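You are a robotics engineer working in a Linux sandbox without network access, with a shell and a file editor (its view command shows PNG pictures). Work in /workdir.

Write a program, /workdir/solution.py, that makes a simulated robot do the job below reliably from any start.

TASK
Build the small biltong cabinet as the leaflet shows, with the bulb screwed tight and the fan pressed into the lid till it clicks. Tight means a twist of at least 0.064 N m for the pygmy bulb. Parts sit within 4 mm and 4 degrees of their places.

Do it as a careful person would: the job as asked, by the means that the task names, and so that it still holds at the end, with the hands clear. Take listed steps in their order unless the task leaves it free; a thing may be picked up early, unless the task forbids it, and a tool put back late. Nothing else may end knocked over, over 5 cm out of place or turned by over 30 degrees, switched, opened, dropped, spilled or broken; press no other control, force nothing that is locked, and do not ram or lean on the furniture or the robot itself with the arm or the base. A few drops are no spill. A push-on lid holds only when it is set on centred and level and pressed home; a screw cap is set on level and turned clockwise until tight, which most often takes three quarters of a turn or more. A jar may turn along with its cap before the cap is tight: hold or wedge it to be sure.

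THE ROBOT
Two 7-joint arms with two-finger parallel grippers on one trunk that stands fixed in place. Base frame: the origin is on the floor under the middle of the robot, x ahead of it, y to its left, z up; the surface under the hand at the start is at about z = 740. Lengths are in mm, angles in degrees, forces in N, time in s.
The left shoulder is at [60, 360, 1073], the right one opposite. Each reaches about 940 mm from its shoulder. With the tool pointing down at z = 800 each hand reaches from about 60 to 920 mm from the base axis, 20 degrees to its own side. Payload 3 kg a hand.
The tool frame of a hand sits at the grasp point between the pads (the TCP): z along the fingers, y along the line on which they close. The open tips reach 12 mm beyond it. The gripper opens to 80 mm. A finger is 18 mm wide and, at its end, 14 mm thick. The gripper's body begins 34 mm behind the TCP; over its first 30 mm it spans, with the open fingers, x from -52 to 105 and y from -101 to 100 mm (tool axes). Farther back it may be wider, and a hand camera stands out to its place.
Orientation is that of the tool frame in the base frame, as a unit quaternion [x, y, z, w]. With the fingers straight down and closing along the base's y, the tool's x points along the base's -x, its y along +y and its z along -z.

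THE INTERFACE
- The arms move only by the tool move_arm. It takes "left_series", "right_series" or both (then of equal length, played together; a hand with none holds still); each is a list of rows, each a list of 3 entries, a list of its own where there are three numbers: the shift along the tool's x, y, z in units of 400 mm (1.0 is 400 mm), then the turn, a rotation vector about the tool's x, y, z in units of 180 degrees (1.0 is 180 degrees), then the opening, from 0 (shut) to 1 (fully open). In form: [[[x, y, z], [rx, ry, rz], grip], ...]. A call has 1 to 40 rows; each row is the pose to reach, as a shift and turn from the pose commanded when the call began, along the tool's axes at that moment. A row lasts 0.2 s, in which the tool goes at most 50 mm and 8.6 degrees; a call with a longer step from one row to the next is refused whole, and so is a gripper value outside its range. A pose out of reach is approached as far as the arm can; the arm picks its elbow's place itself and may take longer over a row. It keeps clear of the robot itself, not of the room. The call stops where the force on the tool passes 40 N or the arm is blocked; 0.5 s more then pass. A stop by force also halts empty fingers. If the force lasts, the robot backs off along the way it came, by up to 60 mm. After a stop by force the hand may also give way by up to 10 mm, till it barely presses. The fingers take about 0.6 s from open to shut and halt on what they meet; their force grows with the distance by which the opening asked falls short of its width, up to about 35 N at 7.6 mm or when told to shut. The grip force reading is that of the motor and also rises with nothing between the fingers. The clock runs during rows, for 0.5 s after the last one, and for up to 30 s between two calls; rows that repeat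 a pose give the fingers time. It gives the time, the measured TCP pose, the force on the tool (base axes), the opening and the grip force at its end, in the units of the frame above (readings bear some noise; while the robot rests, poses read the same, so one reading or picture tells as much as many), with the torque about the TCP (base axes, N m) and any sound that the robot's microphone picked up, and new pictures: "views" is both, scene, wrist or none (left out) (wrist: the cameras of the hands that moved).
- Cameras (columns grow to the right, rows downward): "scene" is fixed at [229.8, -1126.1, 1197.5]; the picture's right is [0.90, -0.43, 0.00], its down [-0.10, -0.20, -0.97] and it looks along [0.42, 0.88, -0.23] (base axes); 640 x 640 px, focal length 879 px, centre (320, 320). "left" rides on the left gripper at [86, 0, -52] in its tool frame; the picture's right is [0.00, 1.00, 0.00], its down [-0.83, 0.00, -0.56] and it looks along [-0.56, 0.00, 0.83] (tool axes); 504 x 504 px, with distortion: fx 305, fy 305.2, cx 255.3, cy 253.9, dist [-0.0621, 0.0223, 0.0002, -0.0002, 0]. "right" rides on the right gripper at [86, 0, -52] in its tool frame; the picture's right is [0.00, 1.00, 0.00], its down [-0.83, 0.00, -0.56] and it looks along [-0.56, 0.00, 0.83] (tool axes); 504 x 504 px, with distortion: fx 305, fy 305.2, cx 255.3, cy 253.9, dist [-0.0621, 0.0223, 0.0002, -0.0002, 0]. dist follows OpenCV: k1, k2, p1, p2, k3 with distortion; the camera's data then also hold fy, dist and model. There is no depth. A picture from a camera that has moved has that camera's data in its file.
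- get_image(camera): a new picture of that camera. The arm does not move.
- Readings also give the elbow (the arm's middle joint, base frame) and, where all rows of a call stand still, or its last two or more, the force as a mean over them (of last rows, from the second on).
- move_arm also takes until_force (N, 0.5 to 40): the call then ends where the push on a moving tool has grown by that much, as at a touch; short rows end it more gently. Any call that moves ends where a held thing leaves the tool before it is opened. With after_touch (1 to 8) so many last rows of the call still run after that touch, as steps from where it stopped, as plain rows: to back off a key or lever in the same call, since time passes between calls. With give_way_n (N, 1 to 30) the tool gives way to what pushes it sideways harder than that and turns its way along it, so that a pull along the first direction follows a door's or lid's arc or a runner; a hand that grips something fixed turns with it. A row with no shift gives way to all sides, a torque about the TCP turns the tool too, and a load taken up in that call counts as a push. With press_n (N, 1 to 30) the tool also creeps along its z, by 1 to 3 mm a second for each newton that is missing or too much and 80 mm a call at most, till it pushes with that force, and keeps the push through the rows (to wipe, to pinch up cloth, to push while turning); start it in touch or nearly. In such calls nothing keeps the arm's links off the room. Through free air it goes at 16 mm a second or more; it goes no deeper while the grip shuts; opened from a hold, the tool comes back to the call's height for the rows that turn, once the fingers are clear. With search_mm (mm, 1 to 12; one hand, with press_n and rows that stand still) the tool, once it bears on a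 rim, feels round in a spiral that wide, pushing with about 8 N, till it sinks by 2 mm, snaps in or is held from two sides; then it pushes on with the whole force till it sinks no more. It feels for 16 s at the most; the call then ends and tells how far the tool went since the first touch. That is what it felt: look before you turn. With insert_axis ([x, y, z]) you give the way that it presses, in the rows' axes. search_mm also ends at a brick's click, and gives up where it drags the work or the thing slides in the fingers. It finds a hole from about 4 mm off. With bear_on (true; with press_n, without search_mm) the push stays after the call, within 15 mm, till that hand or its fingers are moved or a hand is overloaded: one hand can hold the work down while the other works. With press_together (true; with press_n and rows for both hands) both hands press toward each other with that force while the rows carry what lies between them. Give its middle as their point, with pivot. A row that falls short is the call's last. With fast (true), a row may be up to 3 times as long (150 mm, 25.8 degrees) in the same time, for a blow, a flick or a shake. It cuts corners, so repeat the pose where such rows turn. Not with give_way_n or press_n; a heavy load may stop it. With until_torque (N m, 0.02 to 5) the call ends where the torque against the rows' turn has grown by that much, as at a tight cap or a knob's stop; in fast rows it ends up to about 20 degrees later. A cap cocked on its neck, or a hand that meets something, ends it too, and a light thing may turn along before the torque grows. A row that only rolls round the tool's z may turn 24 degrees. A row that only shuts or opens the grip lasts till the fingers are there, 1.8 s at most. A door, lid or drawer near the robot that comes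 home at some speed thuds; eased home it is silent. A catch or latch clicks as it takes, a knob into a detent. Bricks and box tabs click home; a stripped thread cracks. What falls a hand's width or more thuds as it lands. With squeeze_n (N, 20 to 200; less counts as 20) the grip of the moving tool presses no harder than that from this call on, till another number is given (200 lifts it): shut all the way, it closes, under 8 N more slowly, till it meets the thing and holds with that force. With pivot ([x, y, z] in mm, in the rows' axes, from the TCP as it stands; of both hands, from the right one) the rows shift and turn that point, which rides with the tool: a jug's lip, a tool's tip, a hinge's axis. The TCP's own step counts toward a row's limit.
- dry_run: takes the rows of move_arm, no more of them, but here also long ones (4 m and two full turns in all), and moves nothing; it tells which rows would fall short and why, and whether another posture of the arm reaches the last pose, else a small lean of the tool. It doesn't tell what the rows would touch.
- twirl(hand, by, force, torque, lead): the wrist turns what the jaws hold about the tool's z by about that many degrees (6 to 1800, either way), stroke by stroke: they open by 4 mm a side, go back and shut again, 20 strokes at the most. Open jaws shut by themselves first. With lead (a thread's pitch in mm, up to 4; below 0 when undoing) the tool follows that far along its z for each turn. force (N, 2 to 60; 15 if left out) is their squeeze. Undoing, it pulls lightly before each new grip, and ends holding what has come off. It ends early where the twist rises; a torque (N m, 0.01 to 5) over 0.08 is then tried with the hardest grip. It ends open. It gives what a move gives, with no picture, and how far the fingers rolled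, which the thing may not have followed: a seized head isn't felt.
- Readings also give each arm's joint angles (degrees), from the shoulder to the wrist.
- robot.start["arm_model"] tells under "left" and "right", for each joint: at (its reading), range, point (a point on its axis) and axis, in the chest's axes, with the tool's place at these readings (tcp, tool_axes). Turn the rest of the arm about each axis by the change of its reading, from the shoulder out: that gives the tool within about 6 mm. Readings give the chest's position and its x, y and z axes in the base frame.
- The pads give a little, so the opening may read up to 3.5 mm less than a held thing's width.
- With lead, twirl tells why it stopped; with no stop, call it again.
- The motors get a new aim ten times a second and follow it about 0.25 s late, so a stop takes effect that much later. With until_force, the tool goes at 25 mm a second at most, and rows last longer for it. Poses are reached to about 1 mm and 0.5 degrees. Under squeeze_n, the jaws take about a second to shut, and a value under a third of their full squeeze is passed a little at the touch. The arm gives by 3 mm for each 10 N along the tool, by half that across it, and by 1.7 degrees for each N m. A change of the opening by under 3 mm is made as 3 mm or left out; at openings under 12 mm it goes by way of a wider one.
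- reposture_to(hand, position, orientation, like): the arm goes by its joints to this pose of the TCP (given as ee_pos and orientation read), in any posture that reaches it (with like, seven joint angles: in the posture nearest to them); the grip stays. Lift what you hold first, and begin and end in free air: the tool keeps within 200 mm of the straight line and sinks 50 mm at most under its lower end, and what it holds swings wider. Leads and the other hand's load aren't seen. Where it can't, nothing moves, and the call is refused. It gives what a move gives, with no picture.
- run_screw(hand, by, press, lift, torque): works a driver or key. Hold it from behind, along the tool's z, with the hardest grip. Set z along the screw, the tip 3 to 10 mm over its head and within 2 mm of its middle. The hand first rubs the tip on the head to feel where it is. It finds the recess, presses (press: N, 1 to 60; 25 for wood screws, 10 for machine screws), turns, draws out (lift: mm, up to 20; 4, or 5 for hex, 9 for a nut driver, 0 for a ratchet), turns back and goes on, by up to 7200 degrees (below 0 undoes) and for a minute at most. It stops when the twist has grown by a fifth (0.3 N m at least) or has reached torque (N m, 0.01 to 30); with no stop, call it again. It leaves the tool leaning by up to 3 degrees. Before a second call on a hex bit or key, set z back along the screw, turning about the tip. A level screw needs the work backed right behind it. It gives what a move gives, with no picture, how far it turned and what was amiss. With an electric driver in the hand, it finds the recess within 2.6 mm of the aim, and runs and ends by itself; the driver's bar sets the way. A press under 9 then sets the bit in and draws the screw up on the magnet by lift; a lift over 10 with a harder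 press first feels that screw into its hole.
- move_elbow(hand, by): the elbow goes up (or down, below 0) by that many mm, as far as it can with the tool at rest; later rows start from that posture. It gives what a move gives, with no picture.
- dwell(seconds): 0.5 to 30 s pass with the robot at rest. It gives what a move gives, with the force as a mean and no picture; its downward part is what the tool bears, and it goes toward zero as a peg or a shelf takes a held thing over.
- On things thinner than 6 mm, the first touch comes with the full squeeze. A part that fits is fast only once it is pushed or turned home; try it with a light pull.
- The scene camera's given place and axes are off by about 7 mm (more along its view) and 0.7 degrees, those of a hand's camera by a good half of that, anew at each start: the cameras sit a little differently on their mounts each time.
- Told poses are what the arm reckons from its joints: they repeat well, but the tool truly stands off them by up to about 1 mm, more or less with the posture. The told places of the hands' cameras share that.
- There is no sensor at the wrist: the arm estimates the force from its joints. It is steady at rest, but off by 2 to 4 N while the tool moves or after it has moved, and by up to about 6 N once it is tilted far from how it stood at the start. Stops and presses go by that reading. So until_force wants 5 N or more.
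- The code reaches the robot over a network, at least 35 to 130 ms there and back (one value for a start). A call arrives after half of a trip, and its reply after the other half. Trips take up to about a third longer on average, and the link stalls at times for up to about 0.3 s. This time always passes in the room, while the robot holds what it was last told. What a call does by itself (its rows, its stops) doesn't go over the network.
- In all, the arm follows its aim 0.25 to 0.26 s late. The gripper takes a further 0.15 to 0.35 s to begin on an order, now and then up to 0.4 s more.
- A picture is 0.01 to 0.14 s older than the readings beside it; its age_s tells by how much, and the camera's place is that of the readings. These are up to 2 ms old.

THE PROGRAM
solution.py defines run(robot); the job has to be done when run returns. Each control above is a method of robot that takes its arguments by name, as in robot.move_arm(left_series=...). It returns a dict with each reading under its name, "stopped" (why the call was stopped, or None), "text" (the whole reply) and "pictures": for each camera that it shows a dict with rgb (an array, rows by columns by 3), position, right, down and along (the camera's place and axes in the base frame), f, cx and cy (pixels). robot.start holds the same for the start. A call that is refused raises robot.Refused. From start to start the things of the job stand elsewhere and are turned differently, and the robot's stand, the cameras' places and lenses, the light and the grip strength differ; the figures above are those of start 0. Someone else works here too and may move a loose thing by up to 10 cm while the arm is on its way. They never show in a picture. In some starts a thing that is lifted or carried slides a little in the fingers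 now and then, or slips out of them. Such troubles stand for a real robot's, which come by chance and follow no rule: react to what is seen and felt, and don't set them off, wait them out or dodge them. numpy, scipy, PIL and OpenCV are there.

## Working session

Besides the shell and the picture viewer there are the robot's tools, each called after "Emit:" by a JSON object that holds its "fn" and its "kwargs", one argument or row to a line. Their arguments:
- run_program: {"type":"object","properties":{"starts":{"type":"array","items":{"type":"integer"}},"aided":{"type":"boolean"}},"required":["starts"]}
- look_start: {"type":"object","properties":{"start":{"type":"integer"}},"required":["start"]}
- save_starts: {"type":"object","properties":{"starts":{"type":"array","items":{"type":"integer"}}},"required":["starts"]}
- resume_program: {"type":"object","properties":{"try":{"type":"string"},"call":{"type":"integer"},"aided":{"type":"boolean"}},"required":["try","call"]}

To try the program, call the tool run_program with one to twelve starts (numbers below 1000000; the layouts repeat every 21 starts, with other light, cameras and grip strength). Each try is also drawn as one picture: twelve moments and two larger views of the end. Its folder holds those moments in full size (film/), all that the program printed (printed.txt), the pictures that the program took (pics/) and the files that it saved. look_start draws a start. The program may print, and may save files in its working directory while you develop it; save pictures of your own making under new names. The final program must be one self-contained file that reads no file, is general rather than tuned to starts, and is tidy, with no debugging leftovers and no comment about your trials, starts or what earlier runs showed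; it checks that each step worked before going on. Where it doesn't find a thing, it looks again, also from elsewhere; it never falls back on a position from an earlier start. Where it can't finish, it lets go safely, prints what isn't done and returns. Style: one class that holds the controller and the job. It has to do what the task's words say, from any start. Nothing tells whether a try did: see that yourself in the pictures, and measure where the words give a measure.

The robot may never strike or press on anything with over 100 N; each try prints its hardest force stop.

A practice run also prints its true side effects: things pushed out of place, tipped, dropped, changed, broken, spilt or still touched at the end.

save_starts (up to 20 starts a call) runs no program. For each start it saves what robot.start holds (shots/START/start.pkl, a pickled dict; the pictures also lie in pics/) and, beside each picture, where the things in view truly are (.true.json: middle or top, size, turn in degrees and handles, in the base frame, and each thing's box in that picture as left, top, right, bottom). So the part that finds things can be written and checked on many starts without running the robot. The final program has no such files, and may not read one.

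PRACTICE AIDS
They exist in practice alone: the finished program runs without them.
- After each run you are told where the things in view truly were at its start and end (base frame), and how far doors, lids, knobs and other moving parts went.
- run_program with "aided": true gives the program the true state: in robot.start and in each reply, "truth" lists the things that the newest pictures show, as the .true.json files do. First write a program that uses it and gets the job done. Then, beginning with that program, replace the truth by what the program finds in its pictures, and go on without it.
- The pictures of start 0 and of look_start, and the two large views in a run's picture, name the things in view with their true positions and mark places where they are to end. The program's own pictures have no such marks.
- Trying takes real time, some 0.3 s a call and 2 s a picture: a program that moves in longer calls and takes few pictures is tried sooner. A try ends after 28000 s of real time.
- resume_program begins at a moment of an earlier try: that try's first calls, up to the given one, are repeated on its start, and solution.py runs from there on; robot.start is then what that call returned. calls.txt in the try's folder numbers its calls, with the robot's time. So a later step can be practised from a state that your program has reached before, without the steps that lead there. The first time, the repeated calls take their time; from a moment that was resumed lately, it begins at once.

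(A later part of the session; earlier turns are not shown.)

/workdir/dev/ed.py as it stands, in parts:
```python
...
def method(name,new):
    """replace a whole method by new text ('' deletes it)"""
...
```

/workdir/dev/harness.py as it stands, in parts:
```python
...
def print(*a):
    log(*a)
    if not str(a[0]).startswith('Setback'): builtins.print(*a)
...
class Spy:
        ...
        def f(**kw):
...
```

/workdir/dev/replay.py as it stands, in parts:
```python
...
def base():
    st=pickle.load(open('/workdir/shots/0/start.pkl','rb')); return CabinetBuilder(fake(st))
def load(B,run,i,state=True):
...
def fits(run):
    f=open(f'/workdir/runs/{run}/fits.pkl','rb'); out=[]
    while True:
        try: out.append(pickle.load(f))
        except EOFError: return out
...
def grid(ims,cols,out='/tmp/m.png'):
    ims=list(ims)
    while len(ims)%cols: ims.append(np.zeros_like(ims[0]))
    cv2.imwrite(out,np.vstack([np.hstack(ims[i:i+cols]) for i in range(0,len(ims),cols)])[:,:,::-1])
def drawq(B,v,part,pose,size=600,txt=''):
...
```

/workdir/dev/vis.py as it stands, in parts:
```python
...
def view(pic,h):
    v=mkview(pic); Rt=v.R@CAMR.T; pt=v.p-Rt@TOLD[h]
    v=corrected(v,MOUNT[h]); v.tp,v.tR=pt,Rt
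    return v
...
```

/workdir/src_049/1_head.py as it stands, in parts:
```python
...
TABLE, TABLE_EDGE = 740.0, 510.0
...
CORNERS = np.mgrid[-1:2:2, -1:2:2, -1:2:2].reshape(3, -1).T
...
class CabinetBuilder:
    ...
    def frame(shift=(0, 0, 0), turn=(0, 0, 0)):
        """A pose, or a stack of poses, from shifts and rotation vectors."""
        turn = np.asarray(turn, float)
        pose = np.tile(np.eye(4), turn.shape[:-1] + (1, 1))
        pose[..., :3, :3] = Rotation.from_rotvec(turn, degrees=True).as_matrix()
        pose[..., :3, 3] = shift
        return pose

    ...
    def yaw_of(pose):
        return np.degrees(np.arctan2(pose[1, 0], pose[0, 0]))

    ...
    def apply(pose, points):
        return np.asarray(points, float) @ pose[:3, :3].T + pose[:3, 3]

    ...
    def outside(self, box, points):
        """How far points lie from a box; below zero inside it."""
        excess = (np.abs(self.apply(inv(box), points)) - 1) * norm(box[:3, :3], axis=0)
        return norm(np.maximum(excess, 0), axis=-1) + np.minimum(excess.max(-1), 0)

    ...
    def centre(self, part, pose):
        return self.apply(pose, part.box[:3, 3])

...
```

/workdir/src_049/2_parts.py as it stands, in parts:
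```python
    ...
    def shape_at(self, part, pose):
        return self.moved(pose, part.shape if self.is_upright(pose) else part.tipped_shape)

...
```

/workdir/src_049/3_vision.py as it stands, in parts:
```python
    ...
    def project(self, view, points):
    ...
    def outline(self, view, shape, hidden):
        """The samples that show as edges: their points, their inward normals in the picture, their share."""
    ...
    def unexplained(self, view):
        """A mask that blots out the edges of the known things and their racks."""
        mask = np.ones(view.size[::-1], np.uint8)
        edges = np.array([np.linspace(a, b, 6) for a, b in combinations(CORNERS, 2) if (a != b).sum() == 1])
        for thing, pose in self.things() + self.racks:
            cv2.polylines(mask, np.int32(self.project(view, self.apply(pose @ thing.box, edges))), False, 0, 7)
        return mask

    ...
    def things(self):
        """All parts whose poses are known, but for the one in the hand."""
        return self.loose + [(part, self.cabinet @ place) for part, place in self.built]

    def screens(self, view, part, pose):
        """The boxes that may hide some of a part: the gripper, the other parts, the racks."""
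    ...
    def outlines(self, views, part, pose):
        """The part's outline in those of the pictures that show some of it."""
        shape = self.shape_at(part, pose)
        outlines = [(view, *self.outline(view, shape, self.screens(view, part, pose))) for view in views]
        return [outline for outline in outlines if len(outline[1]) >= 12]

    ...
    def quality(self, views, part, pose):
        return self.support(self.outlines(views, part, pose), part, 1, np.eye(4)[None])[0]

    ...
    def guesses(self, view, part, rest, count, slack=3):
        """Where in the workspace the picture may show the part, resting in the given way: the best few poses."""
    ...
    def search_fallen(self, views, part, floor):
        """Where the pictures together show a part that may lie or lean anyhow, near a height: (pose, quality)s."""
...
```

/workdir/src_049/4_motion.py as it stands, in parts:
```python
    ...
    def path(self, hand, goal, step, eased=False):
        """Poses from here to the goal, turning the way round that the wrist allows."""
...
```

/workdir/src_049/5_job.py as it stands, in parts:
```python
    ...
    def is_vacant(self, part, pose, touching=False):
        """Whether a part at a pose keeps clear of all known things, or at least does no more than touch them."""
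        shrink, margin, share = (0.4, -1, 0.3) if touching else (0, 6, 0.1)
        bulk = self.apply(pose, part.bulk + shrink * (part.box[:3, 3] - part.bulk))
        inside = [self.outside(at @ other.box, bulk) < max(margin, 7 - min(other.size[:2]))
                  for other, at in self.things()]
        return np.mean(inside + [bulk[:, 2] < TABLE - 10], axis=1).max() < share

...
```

```bash
cd /workdir && cat dev/replay.py && cat dev/harness.py && cat dev/sum.sh && grep -n "" runs/049_start105/log.txt | sed -n '/slipped/,$p' | head -80 | cut -c1-170
```

```text
from t1 import *
def base():
    st=pickle.load(open('/workdir/shots/0/start.pkl','rb')); return CabinetBuilder(fake(st))
def load(B,run,i,state=True):
    d=pickle.load(open(f'/workdir/runs/{run}/v{i:03d}.pkl','rb')); v=NS(**d); v.tint=None; v.mask=1
    v.rgb=cv2.imread(f'/workdir/runs/{run}/v{i:03d}.png')[:,:,::-1].astype(np.float32)
    logs=np.log(cv2.GaussianBlur(v.rgb,(0,0),1.0)+4); v.chroma=logs[...,:2]-logs[...,1:]-v.grey
    B.mount_error=d['mount_error']; B.width=d['width']; B.tool[v.hand]=v.tool; v.gripper=B.own_boxes(v.hand)
    if state:
        B.loose=[(B.parts[n],P) for n,P in d['loose']]; B.built=[(B.parts[n],P) for n,P in d['built']]; B.cabinet=d['cabinet']
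        B.racks=[(B.parts[n].rack,P) for n,P in d.get('racks',[])]; B.lost=dict(d.get('lost',{}))
        B.load=d['load'] and NS(**dict(d['load'],part=B.parts[d['load']['part']]))
    return v
def fits(run):
    f=open(f'/workdir/runs/{run}/fits.pkl','rb'); out=[]
    while True:
        try: out.append(pickle.load(f))
        except EOFError: return out
def draw(B,v,items,size=504,crop=False,txt=''):
    im=v.rgb.astype(np.uint8).copy(); U=[]
    for part,pose in items:
        P,a,_=B.outline(v,B.shape_at(part,pose),B.screens(v,part,pose)); U.append(B.project(v,P))
    A=np.concatenate(U) if U else np.zeros((0,2)); c=np.array([252,252.]); r=252
    if crop and len(A): c=(A.min(0)+A.max(0))/2; r=min(252,np.ptp(A,axis=0).max()/2+20)
    k=size/(2*r); im=cv2.warpAffine(im,np.array([[k,0,size/2-k*c[0]],[0,k,size/2-k*c[1]]]),(size,size),flags=cv2.INTER_CUBIC)
    for n,u in enumerate(U):
        for p in (u-c)*k+size/2: cv2.circle(im,(int(p[0]*16),int(p[1]*16)),12,[(0,255,0),(255,0,255),(0,255,255)][n%3],-1,cv2.LINE_AA,4)
    cv2.putText(im,txt,(4,14),0,0.45,(255,255,0),1); return im
def grid(ims,cols,out='/tmp/m.png'):
    ims=list(ims)
    while len(ims)%cols: ims.append(np.zeros_like(ims[0]))
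    cv2.imwrite(out,np.vstack([np.hstack(ims[i:i+cols]) for i in range(0,len(ims),cols)])[:,:,::-1])
def drawq(B,v,part,pose,size=600,txt=''):
    P,a,_=B.outline(v,B.shape_at(part,pose),B.screens(v,part,pose)); U=B.project(v,P)
    L=B.layers(v,part,1); k=np.rint(np.arctan2(a[:,1],a[:,0])*16/2/np.pi).astype(int)%16
    q=L[k,np.rint(U[:,1]).astype(int),np.rint(U[:,0]).astype(int)]
    c=(U.min(0)+U.max(0))/2 if len(U) else np.array([252,252.]); r=min(252,np.ptp(U,axis=0).max()/2+20) if len(U) else 252; z=size/(2*r)
    im=cv2.warpAffine(v.rgb.astype(np.uint8),np.array([[z,0,size/2-z*c[0]],[0,z,size/2-z*c[1]]]),(size,size),flags=cv2.INTER_CUBIC)
    for p,s in zip((U-c)*z+size/2,q): cv2.circle(im,(int(p[0]*16),int(p[1]*16)),24,(int(255*(1-s)),int(255*s),0 if s>0.3 else 255),-1,cv2.LINE_AA,4)
    cv2.putText(im,txt+' %.2f'%q.mean(),(4,14),0,0.45,(255,255,0),1); return im


# ---------------- dev harness
import pickle, time, traceback, sys, builtins
np.set_printoptions(precision=1, suppress=True, linewidth=220)
NAMES={'cabinet base':'base','pygmy bulb':'bulb','slotted drip shield':'shield','grooved post':'post','notched end panel':'end panel','clear wide panel':'clear panel','hanging rod':'rod','cabinet lid':'lid','blue fan':'fan'}
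def log(*a): builtins.print(*a,file=open('log.txt','a'))
def print(*a):
    log(*a)
    if not str(a[0]).startswith('Setback'): builtins.print(*a)
DROP={}; UPTO=99; TMAX=3000; RNG=np.random.default_rng()
RANGE={'base':230,'bulb':300,'shield':400,'fan':260,'post':400,'end panel':720,'clear panel':800,'rod':560,'lid':680}
class Spy:
    def __init__(s, r): s.r=r; s.start=r.start; s.Refused=r.Refused; s.n=0; s.truth=None; s.t=0; s.B=None; s.inhand=None; s.fuse=None; s.verbose=0; s.dry=0
    def __getattr__(s, k):
        def f(**kw):
            if k=='dry_run':
                rep=s.r.dry_run(**kw); s.n+=1; s.dry+=1; return rep
            L=s.B and s.B.load; cut=False
            if L and k=='move_arm' and s.fuse is not None and L.hand+'_series' in kw:
                rows=kw[L.hand+'_series']; P=np.array([[0,0,0]]+[r[0] for r in rows])*400; d=np.cumsum(norm(np.diff(P,axis=0),axis=1))
                if d[-1]<s.fuse: s.fuse-=d[-1]
                else:
                    i=max(0,int(np.argmax(d>=s.fuse))-1); rows=(rows+[rows[-1]]*3)[:min(40,i+4)]; s.fuse=None; cut=True
                    kw=dict(kw); kw[L.hand+'_series']=[[a,b,min(1,(L.part.jaws[0]+10)/80) if j>=i else g] for j,(a,b,g) in enumerate(rows)]
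            rep=getattr(s.r,k)(**kw); s.n+=1; s.t=rep.get('t',s.t)
            if cut: rep=dict(rep,stopped='(rig) the held thing left the tool')
            if k=='get_image': s.truth=rep.get('truth')
            else:
                h='left' if 'left_series' in kw or kw.get('hand')=='left' else 'right'
                if rep.get('heard'): log(f'   [{s.n}] t={s.t:.0f} HEARD',rep['heard'])
                if rep['stopped'] and 'as much as was asked' not in rep['stopped'] and 'twist' not in rep['stopped']: log(f'   [{s.n}] t={s.t:.0f} STOP',rep['stopped'][:120],rep[h+'_ee_pos'],rep[h+'_gripper_width'],rep[h+'_joint angles'] if 'blocked' in rep['stopped'] else '')
                if kw.get('press_n',0) and len(kw[h+'_series'])>3: log('   drag',s.B.tool[h][:3,3],'->',rep[h+'_ee_pos'],rep[h+'_ft_force'],s.B.split(h,s.B.tool[h])[3:])
                if k=='twirl': log('   twirl',rep.get('fingers rolled'),rep[h+'_ee_pos'],(rep['stopped'] or '')[-30:])
                s.last=rep
                if k=='reposture_to': log(f'   [{s.n}] REPOSTURE',s.B.joints[h],'->',rep[h+'_joint angles'])
                if (k=='move_arm' and not rep['stopped'] and norm((s.B.tool[h]@np.r_[np.array(kw[h+'_series'][-1][0])*400,1])[:3]-rep[h+'_ee_pos'])>4 and not kw.get('press_n')): log(f'   [{s.n}] SHORT',k,rep[h+'_ee_pos'],rep[h+'_joint angles'],rep['text'][:s.verbose].replace('\n',' '))
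            L=s.B and s.B.load
            if L and k!='get_image' and 'left the tool' in str(rep['stopped']):
                s.r.dwell(seconds=1); s.n+=1
                for cam in('scene',L.hand):
                    r2=s.r.get_image(camera=cam); s.n+=1
                    cv2.imwrite(f'drop{s.n}_{cam}.png',r2['pictures'][cam]['rgb'][:,:,::-1])
                    log('   FELL',L.part.name,'from',L.origin is not None and L.origin[:3,3],'bottom',s.B.load_pose()[2,3].round(),[(t['centre'],t['tilt']) for t in r2.get('truth',[]) if NAMES.get(t['name'])==L.part.name and all(norm(s.B.centre(p,P)-t['centre'])>15 for p,P in s.B.things() if p is L.part)],cam)
            elif L and rep.get('truth') and k!='get_image':
                T=s.B.frame(rep[L.hand+'_ee_pos'],Rotation.from_quat(rep[L.hand+'_orientation']).as_rotvec(degrees=True))
                tr=[t for t in rep['truth'] if NAMES.get(t['name'])==L.part.name]
                if tr:
                    t=min(tr,key=lambda t:norm(s.B.centre(L.part,T@L.held)-t['centre'])); c=s.B.apply(inv(T),t['centre'])
                    if not hasattr(L,'c'): L.c=c
                    if norm(c-L.c)>3: log(f"   [{s.n}] t={s.t:.0f} DRIFT {L.part.name}",c-L.c,'tilt',t['tilt'],'at',t['centre'],'tcp',T[:3,3],'w',rep[L.hand+'_gripper_width']); L.c=c
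            return rep
        return f
class Dev(CabinetBuilder):
    nv=0; late=False
    def look(s, hand):
        if s.robot.t>TMAX and not s.late: s.late=True; raise LookupError('OUT OF TEST TIME')
        v=super().look(hand); s.nv+=1; v.id=s.nv; v.truth=s.robot.truth
        cv2.imwrite(f'v{v.id:03d}.png', v.rgb.astype(np.uint8)[:,:,::-1])
        pickle.dump(dict({k:x for k,x in vars(v).items() if k not in('rgb','chroma')},grey=s.grey[hand],mount_error=dict(s.mount_error),width=dict(s.width),loose=[(p.name,P) for p,P in s.loose],built=[(p.name,P) for p,P in s.built],cabinet=s.cabinet,load=s.load and dict(vars(s.load),part=s.load.part.name),call=s.robot.n,mounts=s.mounts,greys=s.grey,opening=s.opening,racks=[(next(p.name for p in s.parts.values() if p.rack is r),P) for r,P in s.racks],lost=s.lost),open(f'v{v.id:03d}.pkl','wb'))
        return v
    def vs(s, view, part, pose):
        n={'post top':'post'}.get(part.name,part.name)
        tr=[t for t in view.truth or [] if NAMES.get(t['name'])==n]
        if not tr: return ''
        zc={'base':28.5,'lid':16,'shield':38.5}.get(n,part.box[2,3]); c=s.apply(pose,(0,0,zc))
        t=min(tr,key=lambda t:norm(c-t['centre']))
        return f"err {c-t['centre']} tilt {t['tilt']}"+(f" dyaw {s.wrapped(s.yaw_of(pose)-t['yaw'],90):.1f}" if part.symmetry else '')
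    def fit(s, views, part, pose, spread, pivot=None, slack=3):
        P,q=super().fit(views,part,pose,spread,pivot,slack); view=views[-1]
        who=sys._getframe(1).f_code.co_name
        if who=='attune': log('   pads q%.2f'%q,(P-pose)[:3,3]); return P,q
        if who=='fit_resting': who=sys._getframe(2).f_code.co_name
        pv=pose if pivot is None else pivot; d=inv(pv)@P@inv(pose)@pv
        pickle.dump((view.id,who,part.name,pose,spread,pivot,P,q),open('fits.pkl','ab'))
        if who=='see_load': s.qs.append(round(q,2))
        elif who not in('scan','search','<listcomp>','see_loose','search_fallen','fit_free','<genexpr>'): log(f'   v{view.id} {who} {part.name} q{q:.2f} at {P[:3,3]} d {d[:3,3]} {s.turn_of(d)}',s.vs(view,part,P))
        return P,q
    def see_load(s, view):
        s.qs=[]; L=s.load; h=L.held
        try: return super().see_load(view)
        finally: d=inv(L.pivot)@L.held@inv(h)@L.pivot; log(f'   v{view.id} see_load {L.part.name} q',*s.qs,f'd {d[:3,3]} {s.turn_of(d)}',s.vs(view,L.part,view.tool@L.held))
    def see_loose(s, view, part, pose):
        P,q=super().see_loose(view,part,pose); log(f'   v{view.id} see_loose {part.name} q{q:.2f} at {P[:3,3]} d {(P-pose)[:3,3]} {s.turn_of(inv(pose)@P)}',s.vs(view,part,P)); return P,q
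    def scan(s, views, parts):
        n=len(s.loose); super().scan(views,parts); log(f'   v{s.nv} scan:',*[f'{p.name}({P[0,3]:.0f},{P[1,3]:.0f},{P[2,3]:.0f})' for p,P in s.loose[n:]])
    def choose_grasp(s, part, pose, *a):
        w=super().choose_grasp(part,pose,*a)
        if w: st=s.split(w.hand,pose@w.tool); log(f'   grasp {part.name} {w.hand} {st} cost {w.cost:.0f} over {s.overreach(w.hand,pose@w.tool):.0f} dry {s.robot.dry}',*(['REGRIP',inv(w.held)[:3,3],s.split('left',inv(w.held))[3:5]] if w.spare else []))
        else: log('   no grasp',part.name,pose[:3,3])
        return w
    def sink(s, seat, height, force, step=1.5):
        h=super().sink(seat,height,force,step)
        if step<4 or h: log(f'   sink to {height:.1f} F{force}: {s.height_over(seat):.1f}',h,(inv(seat)@s.load_pose())[:2,3],s.robot.last[s.load.hand+'_ft_force'])
        return h
    def set_jaws(s, hand, opening, **k):
        super().set_jaws(hand,opening,**k); log(f'   [{s.robot.n}] t={s.robot.t:.0f} jaws {opening} -> {s.width[hand]}',s.tool[hand][:3,3])
    def line_up(s, seat):
        n=s.robot.n; super().line_up(seat); d=inv(seat)@s.load_pose(); log(f'   lined up in {s.robot.n-n}',d[:3,3].round(2).tolist(),s.turn_of(d).round(2).tolist())
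    def calibrate(s, hand):
        super().calibrate(hand); m=s.mount_error[hand]; log('   mount',hand,m[:3,3].round(2).tolist(),s.turn_of(m).round(2).tolist(),'cab',s.cabinet[:3,3],round(s.yaw_of(s.cabinet),2))
    def tell(s, part, P): return f'({s.centre(part,P).round().astype(int)}|{np.degrees(np.arccos(np.clip(P[2,2],-1,1))):.0f})'.replace(' ',',')
    def search_fallen(s, views, part, floor):
        t0=time.time(); H=super().search_fallen(views,part,floor); s.lastview=views[-1]
        log(f'   v{s.nv} search_fallen {part.name} {time.time()-t0:.0f}s',*[f'{q:.2f}{s.tell(part,P)}' for P,q in sorted(H,key=lambda h:-h[1])[:4]],'truth',{(*t['centre'],t['tilt']) for v in views for t in v.truth or [] if NAMES.get(t['name'])==part.name and t['tilt']>3}); return H
    def fit_free(s, views, part, pose):
        P,q=super().fit_free(views,part,pose); s.qs=getattr(s,'qs',[])+[round(q,2)]; s.lastview=views[-1]; return P,q
    def confirm(s, part, guess):
        s.qs=[]; r=super().confirm(part,guess); log(f'   v{s.nv} confirm {s.tell(part,guess)} q',*s.qs,r[0]>min(part.sure+0.06,0.58),s.tell(part,r[1]),s.vs(s.lastview,part,r[1])); return r
    def slide_out(s, part, pose):
        r=super().slide_out(part,pose); log(f'   [{s.robot.n}] t={s.robot.t:.0f} slid',s.tell(part,pose),'->',s.tell(part,s.lost[part.name]),r); return r
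    def square_up(s):
        log('   SQUARE'); super().square_up()
    def lower_to(s, place):
        L=s.load; log(f'   lower_to {L.part.name} {s.tell(L.part,place)} tool',s.split(L.hand,place@inv(L.held)).round()); return super().lower_to(place)
    def pick(s, way, pose):
        n=way.part.name; s.robot.fuse=None
        if RNG.random()<DROP.get(n,0)*(1 if s.fresh else 0.0): s.robot.fuse=RNG.uniform(10,RANGE[n]+250*(n=='fan' and len(s.built)>10)); log('   FUSE',n,round(s.robot.fuse))
        r=super().pick(way,pose); s.fresh=s.fresh and not r
        if not r: log('   pick failed')
        return r
    def engages(s, seat): s.robot.fuse=None; return super().engages(seat)
    def install(s, part, place):
        if len(s.built)>=UPTO: raise LookupError('END OF TEST')
        return super().install(part,place)
    def attempt(s, action, *a):
        s.fresh=True
        log(f'== [{s.robot.n}] t={s.robot.t:.0f} real={time.time()-T0:.0f}',action.__name__,a and getattr(a[0],'name',a[0]),'J',*[np.round(j[:3]).astype(int) for j in s.joints.values()])
        return super().attempt(action,*a)
def run(robot):
    global T0; T0=time.time()
    try:
        R=Spy(robot); R.B=Dev(R); R.B.build()
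    except Exception: print(traceback.format_exc()[-600:])
def A(x):
    if isinstance(x,tuple): return np.array(x[1])
    if isinstance(x,dict): return {k:A(v) for k,v in x.items()}
    if isinstance(x,list): return [A(v) for v in x]
    return x
def restore(robot):
    global T0; T0=time.time(); R=Spy(robot); st=dict(robot.start)
    if not st.get('pictures') or len(st['pictures'])<3: st['pictures']={h:robot.get_image(camera=h)['pictures'][h] for h in SHOULDER}
    R.start=st; B=R.B=Dev(R)
    if 'STATE' in globals():
        d=A(STATE); B.mount_error=d['mount_error']; B.grey={h:np.float32(g) for h,g in d['greys'].items()}; B.mounts=d['mounts']; B.cabinet=d['cabinet']; B.opening=d['opening']
        B.loose=[(B.parts[n],P) for n,P in d['loose']]; B.built=[(B.parts[n],P) for n,P in d['built']]
        B.load=d['load'] and SimpleNamespace(**dict(d['load'],part=B.parts[d['load']['part']]))
        if hasattr(B,'racks'): B.racks=[(B.parts[n].rack,P) for n,P in d['racks']] if d['racks'] else [(p.rack,P) for p,P in B.loose if p.rest]+[(B.parts['post'].rack,B.frame((x,y,746))) for x in (738,802) for y in (353,417)]; B.lost=d.get('lost') or {}
    return B
#!/bin/bash
# usage: sum.sh runnumber
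for d in /workdir/runs/$1_start*; do echo "## $(basename $d): $(tail -1 $d/log.txt | cut -c1-110)"; grep -E "Setback|FELL|HEARD|STOP|DRIFT|scan:$" $d/log.txt | grep -v "HEARD snap" | cut -c1-170 | sed 's/  */ /g' | uniq | head -${2:-12}; done
87:Setback: the post slipped out of the fingers.
88:   v44 search_fallen post 16s 0.38([802,353,839]|0) 0.38([802,353,843]|0) 0.37([802,353,843]|0) 0.37([802,353,839]|0) truth set()
89:   v47 confirm ([802,353,839]|0) q 0.65 0.61 0.65 0.61 0.46 True ([802,352,837]|0) 
90:   grasp post left [802.4 353.1 918.5  -0.    0.    0.1] cost 13 over -55 dry 1
91:   v48 see_loose post q0.72 at [802.3 352.5 746. ] d [-0.1 -0.6  0. ] [ 0.  -0.  -1.1] 
92:   [241] t=550 jaws 0 -> 19.9 [802.6 352.3 918.1]
93:   v49 see_load post q 0.82 d [ 0.3  0.1 -0.4] [ 0.1  0.1 -0. ] 
94:   v49 see_cabinet base q0.80 at [598.9 160.4 739.3] d [ 0.2 -0.2  1. ] [-0.   0.  -0.1] 
95:   lined up in 6 [0.06, 0.13, 32.76] [0.06, 0.06, 0.33]
96:   sink to 11.0 F7: 11.2 False [ 0.2 -0.2] [0.1, -2.3, 1.1]
97:   sink to -15.0 F8: 0.9 True [-0.1 -0.4] [0.4, -1.9, 0.5]
98:   [255] t=578 jaws 44 -> 43.9 [539.9 245.6 922. ]
99:   v50 examine post q0.82 at [540.3 246.  748.5] d [-0.  -0.5  0.2] [ 0.  -0.   0.3] 
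100:== [258] t=580 real=912 install post J [-40  -8  53] [ 15 -34 -20]
101:   grasp post left [802.6 411.8 918.5  -0.    0.   21.4] cost 2 over -54 dry 1
102:   v51 see_loose post q0.63 at [802.2 417.4 746. ] d [-0.3  5.6  0. ] [ -0.    0.  -21.3] 
103:   pick failed
104:   grasp post left [802.2 417.4 918.5  -0.    0.    0.2] cost 0 over -53 dry 1
105:   v52 see_loose post q0.69 at [802.2 417.1 746. ] d [ 0.  -0.3  0. ] [0.  0.  0.1] 
106:   [269] t=598 jaws 0 -> 20.2 [801.7 417.2 919.1]
107:   v53 see_load post q 0.75 d [ 0.4  0.  -1. ] [-0.  -0.5 -0.1] 
108:   v53 see_cabinet base q0.83 at [599.  160.2 739.5] d [ 0.2 -0.2  1.2] [-0.  0.  0.] 
109:   lined up in 5 [0.2, -0.14, 32.92] [0.09, -0.16, -0.22]
110:   sink to 11.0 F7: 11.1 False [ 0.8 -0.1] [-0.6, -1.7, 0.6]
111:   sink to -15.0 F8: 1.3 True [ 1.2 -0.1] [1.2, -2.3, 0.9]
112:   [282] t=623 jaws 44 -> 43.9 [659.9 244.2 923.1]
113:   v54 examine post q0.76 at [659.5 244.4 747.9] d [-0.4 -0.2 -0.3] [ 0.1  0.3 -0.1] 
114:== [285] t=626 real=964 install end panel J [-35  21  50] [ 15 -34 -20]
115:   grasp end panel left [688.7 537.7 893.5  -0.   -0.   90.1] cost 20 over -146 dry 1
116:   v55 see_loose end panel q0.62 at [689.7 554.7 748. ] d [1.  1.5 0. ] [ 0.   0.  -0.1] 
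117:   [292] t=640 jaws 0 -> 4.1 [689.4 539.4 893.6]
118:   v56 see_load end panel q 0.57 0.4 d [-0.  -0.  -0.1] [-0.1 -0.3  0. ] 
119:   v57 see_load end panel q 0.71 0.5 d [ 0.8 -0.  -0.4] [0.  0.3 0. ] 
120:   v57 see_cabinet frame q0.43 at [598.1 160.6 739.2] d [-0.9  0.4  0.9] [-0. -0. -0.] 
121:   v57 between_supports post top q0.35 at [658.1  75.2 748.2] d [0.8 0.2 0. ] [-0.  0. -0.] 
122:   v57 between_supports post top q0.71 at [537.5  76.3 748.2] d [ 0.2  0.1 -0. ] [-0.  0.  0.] 
123:   lined up in 2 [-0.07, 0.11, 177.65] [-0.06, 0.33, -0.12]
124:   sink to 161.0 F7: 160.8 False [0.1 0.2] [0.3, -2.2, 0.9]
125:   v58 see_load end panel q 0.62 0.35 0.32 d [ 0.4 -0.1 -0.4] [-0.   0.2  0. ] 
126:   sink to -15.0 F8: 0.7 True [0.2 0.1] [-0.7, -1.3, 1.2]
127:   [311] t=682 jaws 28 -> 28.1 [582.1  76.1 920. ]
128:   v59 examine end panel q0.60 at [598.   75.8 773.4] d [0.2 0.1 0.1] [-0.  -0.3 -0.2] 
129:== [314] t=685 real=1040 install end panel J [-21  17  53] [ 14 -34 -20]
130:   grasp end panel left [749.1 538.3 893.5  -0.   -0.   90.2] cost 21 over -88 dry 1
131:   v60 see_loose end panel q0.58 at [749.6 555.1 748. ] d [0.6 1.4 0. ] [ 0.   0.  -0.2] 
132:   [320] t=698 jaws 0 -> 4.1 [750.  539.2 893.5]
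133:   v61 see_load end panel q 0.57 0.4 d [-0.   0.  -0.3] [-0.1 -0.2 -0. ] 
134:   v62 see_load end panel q 0.71 0.44 d [ 0.9 -0.1 -0.7] [0.  0.4 0. ] 
135:   v62 see_cabinet frame q0.60 at [598.9 159.9 738.7] d [ 0.8 -0.7  0.4] [ 0.  -0.   0.1] 
136:   v62 between_supports post top q0.57 at [660.1 244.3 748.2] d [ 0.4 -0.1  0. ] [0. 0. 0.] 
137:   v62 between_supports post top q0.70 at [539.7 245.4 748.2] d [ 0.1 -0.1 -0. ] [0. 0. 0.] 
138:   lined up in 2 [0.53, 0.01, 178.24] [-0.06, 0.31, -0.06]
139:   sink to 161.0 F7: 160.7 False [0.7 0.4] [-0.5, -1.0, 2.8]
140:   v63 see_load end panel q 0.72 0.37 d [ 0.1 -0.  -0.1] [0. 0. 0.] 
141:   sink to -15.0 F8: 0.9 True [1.4 0.3] [1.0, -2.4, 3.3]
142:   [337] t=736 jaws 28 -> 28.1 [585.4 245.5 920.7]
143:   v64 examine end panel q0.54 at [600.2 245.  774.2] d [0.3 0.2 0.9] [-0.1  0.  -0.2] 
144:== [340] t=739 real=1106 install clear panel J [-35   2  47] [ 14 -34 -20]
145:   grasp clear panel left [809.2 507.8 893.5  -0.    0.   90.5] cost 21 over -36 dry 1
146:   v65 see_loose clear panel q0.51 at [809.6 554.8 748. ] d [0.8 2.  0. ] [ 0.   0.  -0.4] 
147:   [346] t=752 jaws 0 -> 4.1 [809.7 509.7 894. ]
148:   v66 see_load clear panel q 0.68 0.49 0.35 d [ 0.2  0.1 -0.8] [-0.  -0.4  0. ] 
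149:   v67 see_load clear panel q 0.56 0.5 0.34 d [ 0. -0.  0.] [-0.  0.  0.] 
150:   v67 see_cabinet frame q0.56 at [598.7 160.4 739.2] d [-0.2  0.5  1. ] [-0.  0.  0.] 
151:   v67 between_supports post top q0.69 at [539.6 245.6 748.2] d [ 0.2 -0.3 -0. ] [0. 0. 0.] 
152:   v67 between_supports post top q0.52 at [537.7  74.9 748.2] d [-0.3 -1.   0. ] [ 0. -0.  0.] 
153:   lined up in 3 [0.42, -0.31, 177.7] [-0.18, 0.05, -0.17]
154:   sink to 161.0 F7: 161.2 False [-0.6  0.1] [-0.3, -2.0, 0.5]
155:   v68 see_load clear panel q 0.51 0.42 0.3 0.21 d [0.  0.  0.1] [ 0.  -0.1 -0. ] 
156:   sink to -15.0 F8: 1.7 True [0.3 0.5] [-0.1, -2.5, 1.8]
157:   [367] t=799 jaws 28 -> 28.1 [539.8 205.  921.1]
158:   v69 examine clear panel q0.63 at [538.7 160.3 774.3] d [-0.   0.1  1.1] [-0.  -0.  -0.2] 
159:== [370] t=802 real=1171 install clear panel J [-60 -22  74] [ 14 -34 -20]
160:   grasp clear panel left [869.4 507.8 893.5   0.1  -7.   90.6] cost 38 over -1 dry 1
161:   [372] REPOSTURE [-57.3, -24.0, 68.8, 125.1, 24.6, 66.2, -91.3] -> [-48.3, -27.8, 18.1, 148.6, 9.9, 58.5, -37.2]
162:   v70 see_loose clear panel q0.45 at [869.4 555.2 748. ] d [0.5 2.4 0. ] [ 0.   0.  -0.6] 
163:   [378] t=819 jaws 0 -> 5.3 [867.4 510.6 893.6]
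164:   v71 see_load clear panel q 0.67 0.65 0.38 d [-0.2  0.  -0.8] [-0.  -0.3  0. ] 
165:   v72 see_load clear panel q 0.55 0.45 0.4 d [-0.  -0.   0.1] [-0. -0.  0.] 
166:   v72 see_cabinet frame q0.50 at [598.3 160.2 739.2] d [-0.4 -0.2  0.9] [-0.   0.  -0.1] 
```

```bash
cd /workdir && grep -nE "search_fallen|confirm|FELL|Setback" runs/049_start105/log.txt | cut -c1-200; cat dev/raw.py; python3 dev/raw.py 049_start105 420 82 83 84
```

```text
84:   FELL post from [802.4 353.1 746. ] bottom 746.0 [] scene
85:   FELL post from [802.4 353.1 746. ] bottom 746.0 [] left
87:Setback: the post slipped out of the fingers.
88:   v44 search_fallen post 16s 0.38([802,353,839]|0) 0.38([802,353,843]|0) 0.37([802,353,843]|0) 0.37([802,353,839]|0) truth set()
89:   v47 confirm ([802,353,839]|0) q 0.65 0.61 0.65 0.61 0.46 True ([802,352,837]|0) 
208:   FELL rod from [ 729.4 -149.5  764. ] bottom 817.0 [] scene
209:   FELL rod from [ 729.4 -149.5  764. ] bottom 817.0 [] right
211:Setback: the rod slipped out of the fingers.
213:   v84 search_fallen rod 18s 0.36([671,-37,777]|65) 0.32([670,-37,779]|65) 0.27([,655,-272,,833]|34) 0.27([667,-59,779]|57) truth set()
214:   v87 confirm ([671,-37,777]|65) q 0.39 0.41 0.4 0.4 False ([670,-41,775]|62) 
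215:   v90 confirm ([,655,-272,,833]|34) q 0.05 0.04 0.05 0.04 False ([,656,-267,,833]|30) 
216:   v93 confirm ([667,-59,779]|57) q 0.26 0.24 0.26 0.24 False ([670,-58,777]|58) 
218:   v96 search_fallen rod 10s 0.15([,680,,103,1006]|32) 0.15([,677,,,40,1005]|30) 0.14([777,,78,993]|31) 0.14([,611,,,79,1020]|37) truth set()
219:   v101 search_fallen rod 21s 0.43([673,-79,779]|25) 0.40([658,,,8,783]|70) 0.29([682,-15,729]|30) 0.29([663,,-2,786]|62) truth set()
220:   v104 confirm ([673,-79,779]|25) q 0.34 0.32 0.34 0.31 False ([674,-78,770]|20) 
221:   v107 confirm ([658,,,8,783]|70) q 0.17 0.17 0.16 0.17 False ([655,,,6,781]|69) 
222:   v110 confirm ([707,268,768]|3) q 0.19 0.2 0.17 0.2 False ([706,268,766]|4) 
223:   v115 search_fallen rod 21s 0.28([681,-78,749]|5) 0.27([680,-77,755]|10) 0.27([681,-78,749]|5) 0.27([652,,,1,801]|65) truth set()
224:   v118 confirm ([681,-78,749]|5) q 0.48 0.73 0.51 0.46 True ([676,-82,763]|176) 
import sys,cv2,numpy as np
run=sys.argv[1]; size=int(sys.argv[2]); ims=[cv2.resize(cv2.imread(f'/workdir/runs/{run}/v{int(i):03d}.png'),(size,size)) for i in sys.argv[3:]]
while len(ims)%3: ims.append(ims[0]*0)
cv2.imwrite('/tmp/m.png',np.vstack([np.hstack(ims[i:i+3]) for i in range(0,len(ims),3)]))
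```

View /tmp/m.png

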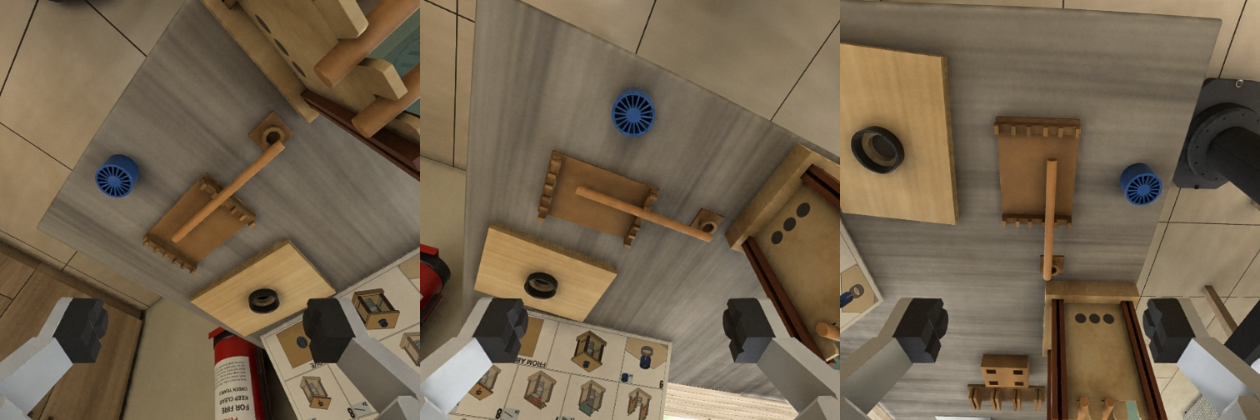

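```bash
cd /workdir/dev && cat t1.py | head -30 && cat > r1.py <<'E'
from replay import *
B=base(); run='049_start105'
P=[f for f in fits(run) if f[0]==118 and f[2]=='rod']; P=max(P,key=lambda f:f[-1])[-2]
print(P.round(2))
V=[load(B,run,i) for i in (82,83,84)]
rod=B.parts['rod']
for v in V: v.mask=B.unexplained(v)
print('q',B.quality(V,rod,P),[(len(o[1]),round(o[3],2)) for o in B.outlines(V,rod,P)], B.is_vacant(rod,P,touching=True))
print([ (r.size if hasattr(r,'size') else '',at[:3,3].round(),round(B.yaw_of(at))) for r,at in B.racks])
grid([drawq(B,v,rod,P,420) for v in V],3)
for v in V:
    rest=B.frame((0,0,TABLE+16))
    print([B.centre(rod,g).round() for g in B.guesses(v,rod,rest,12,6)][:6])
E
python3 r1.py
```

```text
import sys,glob,pickle,json,time,numpy as np,cv2
from types import SimpleNamespace as NS
np.set_printoptions(precision=2,suppress=True,linewidth=200)
exec(''.join(open(f).read() for f in sorted(glob.glob('/workdir/src/[1-5]_*.py'))))
NAMES={'cabinet base':'base','pygmy bulb':'bulb','slotted drip shield':'shield','grooved post':'post','notched end panel':'end panel','clear wide panel':'clear panel','hanging rod':'rod','cabinet lid':'lid','blue fan':'fan'}
def fake(st): return NS(start=st,get_image=lambda camera:{'pictures':st['pictures']})
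if __name__=='__main__':
  h=sys.argv[1]; names=sys.argv[2].split(',')
  for s in map(int,sys.argv[3:]):
    st=pickle.load(open(f'/workdir/shots/{s}/start.pkl','rb')); B=CabinetBuilder(fake(st)); v=B.look(h)
    T=json.load(open(f'/workdir/shots/{s}/pics/000_scene.true.json'))['things']
    for n in names:
        p=B.parts[n]; t0=time.time(); tr=[t for t in T if NAMES.get(t['name'])==n]
        F=B.search(v,p,B.frame((0,0,p.rest)),len(tr)); out=[]
        for P,q in F:
            d=min((P[:2,3]-t['centre'][:2] for t in tr),key=np.linalg.norm)
            out.append('%s%.2f(%.0f,%.0f)'%('*' if np.linalg.norm(d)<12 else '',q,*(d if np.linalg.norm(d)<12 else P[:2,3])))
        print(s,n,'%.1fs'%(time.time()-t0),' '.join(out))
[[  0.    -1.    -0.05 676.15]
 [ -1.    -0.     0.04 -82.15]
 [ -0.04   0.05  -1.   762.94]
 [  0.     0.     0.     1.  ]]
q 0.23223617185687853 [(172, np.float64(0.89)), (113, np.float64(0.74)), (149, np.float64(0.8))] True
[('', array([810., 555., 748.]), 90), ('', array([869., 555., 748.]), 90), ('', array([669.,  14., 744.]), 0), ('', array([738., 353., 746.]), 0), ('', array([738., 417., 746.]), 0), ('', array([ 729., -150.,  764.]), 90), ('', array([ 694., -149.,  764.]), 90), ('', array([802., 353., 746.]), 90), ('', array([802., 417., 746.]), 0), ('', array([ 659., -149.,  764.]), 90), ('', array([690., 555., 748.]), 90), ('', array([750., 555., 748.]), 90)]
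[array([ 926., -130.,  756.]), array([662., 110., 756.]), array([686., -74., 756.]), array([662., -90., 756.]), array([ 814., -154.,  756.]), array([ 686., -114.,  756.])]
[array([ 686., -106.,  756.]), array([ 646., -106.,  756.]), array([ 894., -114.,  756.]), array([ 902., -266.,  756.]), array([654., -10., 756.]), array([686., -10., 756.])]
[array([766., -82., 756.]), array([ 670., -106.,  756.]), array([678., -74., 756.]), array([ 694., -138.,  756.]), array([ 574., -130.,  756.]), array([ 766., -146.,  756.])]/workdir/dev/replay.py:39: RuntimeWarning: overflow encountered in scalar subtract
  for p,s in zip((U-c)*z+size/2,q): cv2.circle(im,(int(p[0]*16),int(p[1]*16)),24,(int(255*(1-s)),int(255*s),0 if s>0.3 else 255),-1,cv2.LINE_AA,4)
/workdir/dev/replay.py:39: RuntimeWarning: overflow encountered in scalar multiply
  for p,s in zip((U-c)*z+size/2,q): cv2.circle(im,(int(p[0]*16),int(p[1]*16)),24,(int(255*(1-s)),int(255*s),0 if s>0.3 else 255),-1,cv2.LINE_AA,4)
```

View /tmp/m.png

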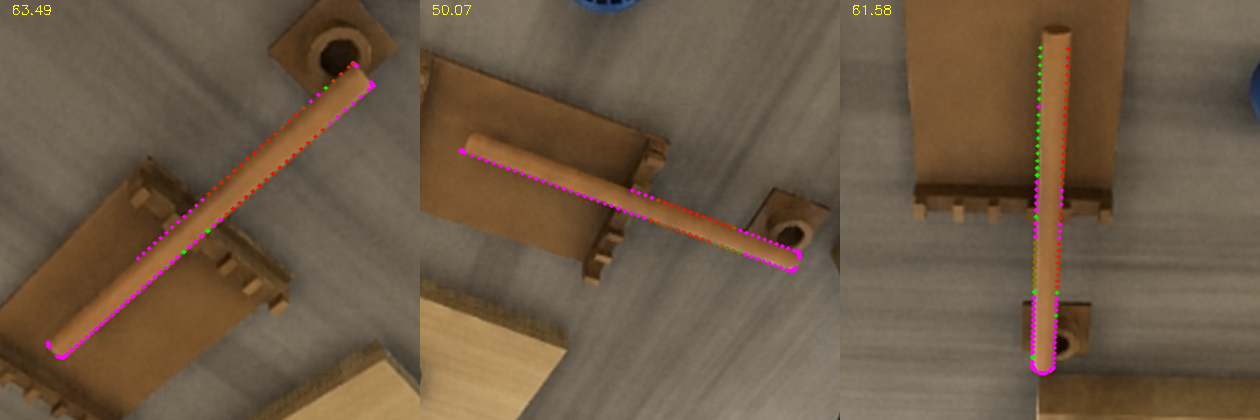

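```bash
cd /workdir/dev && cat ed.py && cat > e1.py <<'E'
from ed import *
method('unexplained','''    def unexplained(self, view):
        """A mask that blots out the edges of the known things and their racks. Slots that adjoin have none between."""
        mask = np.ones(view.size[::-1], np.uint8)
        edges = np.array([np.linspace(a, b, 7) for a, b in combinations(CORNERS, 2) if (a != b).sum() == 1])
        for thing, pose in self.things() + self.racks:
            lines = self.apply(pose @ thing.box, edges)
            for other in (at @ rack.box for rack, at in self.racks if rack is thing and at is not pose):
                lines = lines[self.outside(other, lines[:, 3]) > 4]
            cv2.polylines(mask, np.int32(self.project(view, lines)), False, 0, 7)
        return mask
''')
E
python3 e1.py; cat > r2.py <<'E'
from replay import *
B=base(); run='049_start105'
rod=B.parts['rod']
for ids in ((82,83,84),(97,98,99,100,101),(111,112,113,114,115)):
    V=[load(B,run,i) for i in ids]
    for v in V: v.mask=B.unexplained(v)
    t=time.time(); H=B.search_fallen(V,rod,TABLE)
    print(round(time.time()-t),[(round(q,2),B.centre(rod,P).round(),round(np.degrees(np.arcsin(P[2,0])))) for P,q in sorted(H,key=lambda h:-h[1])[:4]])
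E
python3 r2.py
```

```text
import glob
def sub(a,b):
    hits=[f for f in sorted(glob.glob('/workdir/src/*.py')) if a in open(f).read()]
    assert len(hits)==1,(a,hits); s=open(hits[0]).read(); assert s.count(a)==1,(a,s.count(a)); open(hits[0],'w').write(s.replace(a,b))
def method(name,new):
    """replace a whole method by new text ('' deletes it)"""
    import re
    for f in sorted(glob.glob('/workdir/src/*.py')):
        s=open(f).read(); m=re.search(r'(    @staticmethod\n)?    def %s\(.*?(?=\n\n    [@d#]|\n\n\n|\n*\Z)'%name,s,re.S)
        if m:
            open(f,'w').write(s[:m.start()]+new.strip('\n')+s[m.end():] if new else s[:m.start()]+s[m.end()+2:]); return
    raise KeyError(name)
16 [(np.float64(0.53), array([676., -82., 763.]), 1), (np.float64(0.52), array([676., -81., 763.]), 2), (np.float64(0.52), array([676., -81., 763.]), 2), (np.float64(0.47), array([ 676., -110.,  763.]), 2)]
20 [(np.float64(0.58), array([676., -81., 762.]), 2), (np.float64(0.52), array([676., -98., 762.]), 3), (np.float64(0.51), array([676., -98., 762.]), -3), (np.float64(0.47), array([676., -60., 763.]), 2)]
19 [(np.float64(0.6), array([676., -82., 761.]), 3), (np.float64(0.59), array([676., -82., 761.]), 3), (np.float64(0.59), array([676., -82., 761.]), 3), (np.float64(0.42), array([ 677., -113.,  759.]), 2)]
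```

```bash
cd /workdir && sed -n 1,32p runs/049_start111/log.txt | cut -c1-190; grep -h "close_in" runs/04[369]_start*/log.txt | awk '{print $3,$4}' | sort | awk '{a[$1]=a[$1]" "substr($2,2)} END{for(k in a) print k,a[k]}'
```

```text
   pads q0.87 [-1.2  2.1 -6.6]
   pads q0.95 [-3.1  0.  -1.2]
   v5 scan: clear panel(809,554,748) fan(786,-22,740) clear panel(869,554,748) shield(870,-30,740) post(736,353,746) lid(856,-199,740) bulb(668,15,744) post(737,416,746) base(792,179,740) ro
== [17] t=26 real=348 clear_site 40 J [-35 -26   6] [18 28  0]
== [17] t=26 real=348 place_base () J [-35 -26   6] [18 28  0]
   grasp base left [792.  179.  797.   -0.    0.  -17.5] cost 0 over -42 dry 0
   v6 see_loose base q0.85 at [793.  180.1 740. ] d [1.  1.1 0. ] [ 0.  -0.  -0.1] 
   v7 close_in base q0.00 at [792.2 181.  739.7] d [ 1.  -0.8 -0.3] [-0.  -0.   0.5] 
   pick failed
   v10 search_fallen base 13s 0.80([794,179,754]|0) 0.80([794,179,754]|0) 0.80([794,179,754]|0) 0.29([816,346,744]|7) truth set()
   v13 confirm ([794,179,754]|0) q 0.83 0.0 0.83 0.0 True ([794,180,755]|0) 
   grasp base left [793.8 180.3 797.7  -0.3  -0.  -17.7] cost 1 over -41 dry 0
   v14 see_loose base q0.85 at [793.1 179.9 740.7] d [-0.7 -0.1  0. ] [-0.  0.  0.] 
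   v15 close_in base q0.62 at [793.3 180.9 739.1] d [-0.1 -1.1 -1.5] [-0.  -0.   0.7] 
   [58] t=146 jaws 0 -> 27.5 [792.8 180.5 797.4]
   lower_to base ([598,160,757]|0) tool [598. 160. 797.   0.  -0. -10.]
   v16 see_load base q 0.77 0.77 0.77 d [ 0.3 -0.2 -2.2] [ 0.  -0.4  7.9] 
   sink to -10.0 F7: -0.3 True [ 0.9 -0.1] [-0.5, 0.6, -5.8]
   [65] t=160 jaws 60 -> 59.7 [596.8 160.3 798.9]
== [67] t=163 real=476 calibrate left J [-15  19  36] [  7 -33 -13]
   v17 see_cabinet base q0.90 at [597.2 159.9 738.9] d [-0.8 -0.1 -1.1] [-0.   0.   0.1] 
   mount left [-2.23, 3.07, -5.66] [-0.26, 0.11, -0.06] cab [597.6 160.  739.4] 0.27
== [85] t=185 real=497 place_base () J [-24  24  48] [  7 -33 -13]
== [85] t=185 real=497 calibrate right J [-24  24  48] [  7 -33 -13]
   v25 see_cabinet base q0.79 at [597.7 158.8 738.3] d [ 0.1 -1.2 -1.1] [-0.   0.   0.1] 
   mount right [-1.11, 2.4, 0.92] [-0.42, 0.11, 0.15] cab [598.  159.8 739.5] 0.26
== [104] t=213 real=521 place_base () J [-57 -29  26] [41 47  3]
== [104] t=213 real=521 install bulb J [-57 -29  26] [41 47  3]
   grasp bulb right [667.9  15.2 786.   -0.   -0.   70. ] cost 4 over -81 dry 0
   v33 see_loose bulb q0.72 at [669.6  13.9 744. ] d [ 1.7 -1.4  0. ] [-0. -0.  0.] 
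   [111] t=228 jaws 0 -> 26.1 [669.9  12.9 786.3]
   v34 see_load bulb q 0.8 0.8 0.16 0.37 d [ 0.4 -0.2 -0.3] [ 0.  -0.5 -0. ] 
fan  0.00 0.05 0.58 0.59 0.61 0.61 0.61 0.64 0.65 0.65 0.65 0.66 0.66 0.66 0.67 0.67 0.67 0.67 0.67 0.67 0.67 0.67 0.68 0.68 0.68 0.68 0.68 0.68 0.69 0.69 0.69 0.69 0.69 0.69 0.69 0.69 0.69 0.69 0.70 0.70 0.70 0.70 0.70 0.70 0.70 0.70 0.71 0.71 0.71 0.71 0.71 0.71 0.71 0.72 0.72 0.72 0.73 0.73 0.73 0.74 0.74 0.77 0.79 0.81 0.82 0.83
base  0.00 0.03 0.39 0.40 0.52 0.53 0.55 0.56 0.60 0.61 0.62 0.66 0.68 0.68 0.68 0.70 0.70 0.71 0.72 0.72 0.73 0.74 0.74 0.75 0.75 0.75 0.75 0.77 0.78 0.79 0.79 0.80 0.80 0.81 0.85
lid  0.18 0.62 0.67 0.70 0.70 0.73 0.73 0.73 0.73 0.74 0.74 0.75 0.75 0.76 0.76 0.76 0.76 0.77 0.78 0.78 0.80 0.80 0.80 0.81 0.81 0.82 0.82 0.82 0.84 0.87 0.88
shield  0.57 0.60 0.61 0.61 0.63 0.65 0.66 0.68 0.68 0.70 0.71 0.72 0.72 0.73 0.73 0.74 0.75 0.75 0.75 0.75 0.75 0.76 0.76 0.76 0.78 0.79 0.79 0.82 0.82 0.84 0.90 0.91 0.92
```

```bash
cd /workdir/dev && cat > r3.py <<'E'
from replay import *
import os
B=base(); out=[]
for d in sorted(glob.glob('/workdir/runs/04[369]_start*')):
    run=os.path.basename(d)
    if not os.path.exists(d+'/fits.pkl'): continue
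    for f in fits(run):
        if f[1]=='close_in' and (f[2]=='base' or f[-1]<0.3):
            v=load(B,run,f[0]); p=B.parts[f[2]]
            n=len(B.outline(v,B.shape_at(p,f[3]),B.screens(v,p,f[3]))[0])
            out.append((n,run[-3:],f[0],f[2],round(f[-1],2),round(B.yaw_of(inv(f[3])@v.tool))%180))
print(*sorted(out),sep='\n')
E
python3 r3.py | sed 's/np.float64//' | paste - - - 
```

```text
(15, '108', 7, 'base', (0.66), 0)	(15, '110', 7, 'base', (0.52), 0)	(16, 't93', 7, 'base', (0.6), 170)
(17, 't90', 7, 'base', (0.68), 170)	(19, '107', 7, 'base', (0.53), 170)	(23, '111', 7, 'base', (0.0), 170)
(25, '111', 15, 'base', (0.62), 170)	(25, 't98', 7, 'base', (0.55), 0)	(26, 't99', 10, 'base', (0.75), 160)
(27, '102', 7, 'base', (0.78), 0)	(27, 't95', 7, 'base', (0.68), 160)	(28, '101', 7, 'base', (0.8), 0)
(28, 't88', 7, 'base', (0.7), 160)	(31, '106', 7, 'base', (0.56), 170)	(33, '114', 7, 'base', (0.74), 170)
(34, 't87', 7, 'base', (0.03), 0)	(34, 't87', 15, 'base', (0.75), 0)	(36, 't86', 7, 'base', (0.4), 170)
(36, 't89', 7, 'base', (0.72), 0)	(36, 't97', 7, 'base', (0.61), 170)	(37, 't84', 7, 'base', (0.68), 160)
(39, '103', 7, 'base', (0.73), 0)	(40, '116', 7, 'base', (0.71), 160)	(41, '113', 7, 'base', (0.7), 160)
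(43, '109', 7, 'base', (0.74), 160)	(43, 't85', 7, 'base', (0.39), 170)	(48, 't96', 7, 'base', (0.8), 160)
(54, '100', 10, 'base', (0.77), 150)	(55, 't94', 18, 'base', (0.85), 150)	(57, 't92', 7, 'base', (0.75), 160)
(59, 't91', 10, 'base', (0.79), 150)	(60, '105', 7, 'base', (0.72), 160)	(64, 't94', 7, 'base', (0.75), 140)
(70, '112', 10, 'base', (0.79), 150)	(78, '115', 7, 'base', (0.81), 140)	(82, 't95', 79, 'lid', (0.18), 0)
(88, '116', 29, 'fan', (0.05), 20)	(91, '114', 29, 'fan', (0.0), 170)	
```

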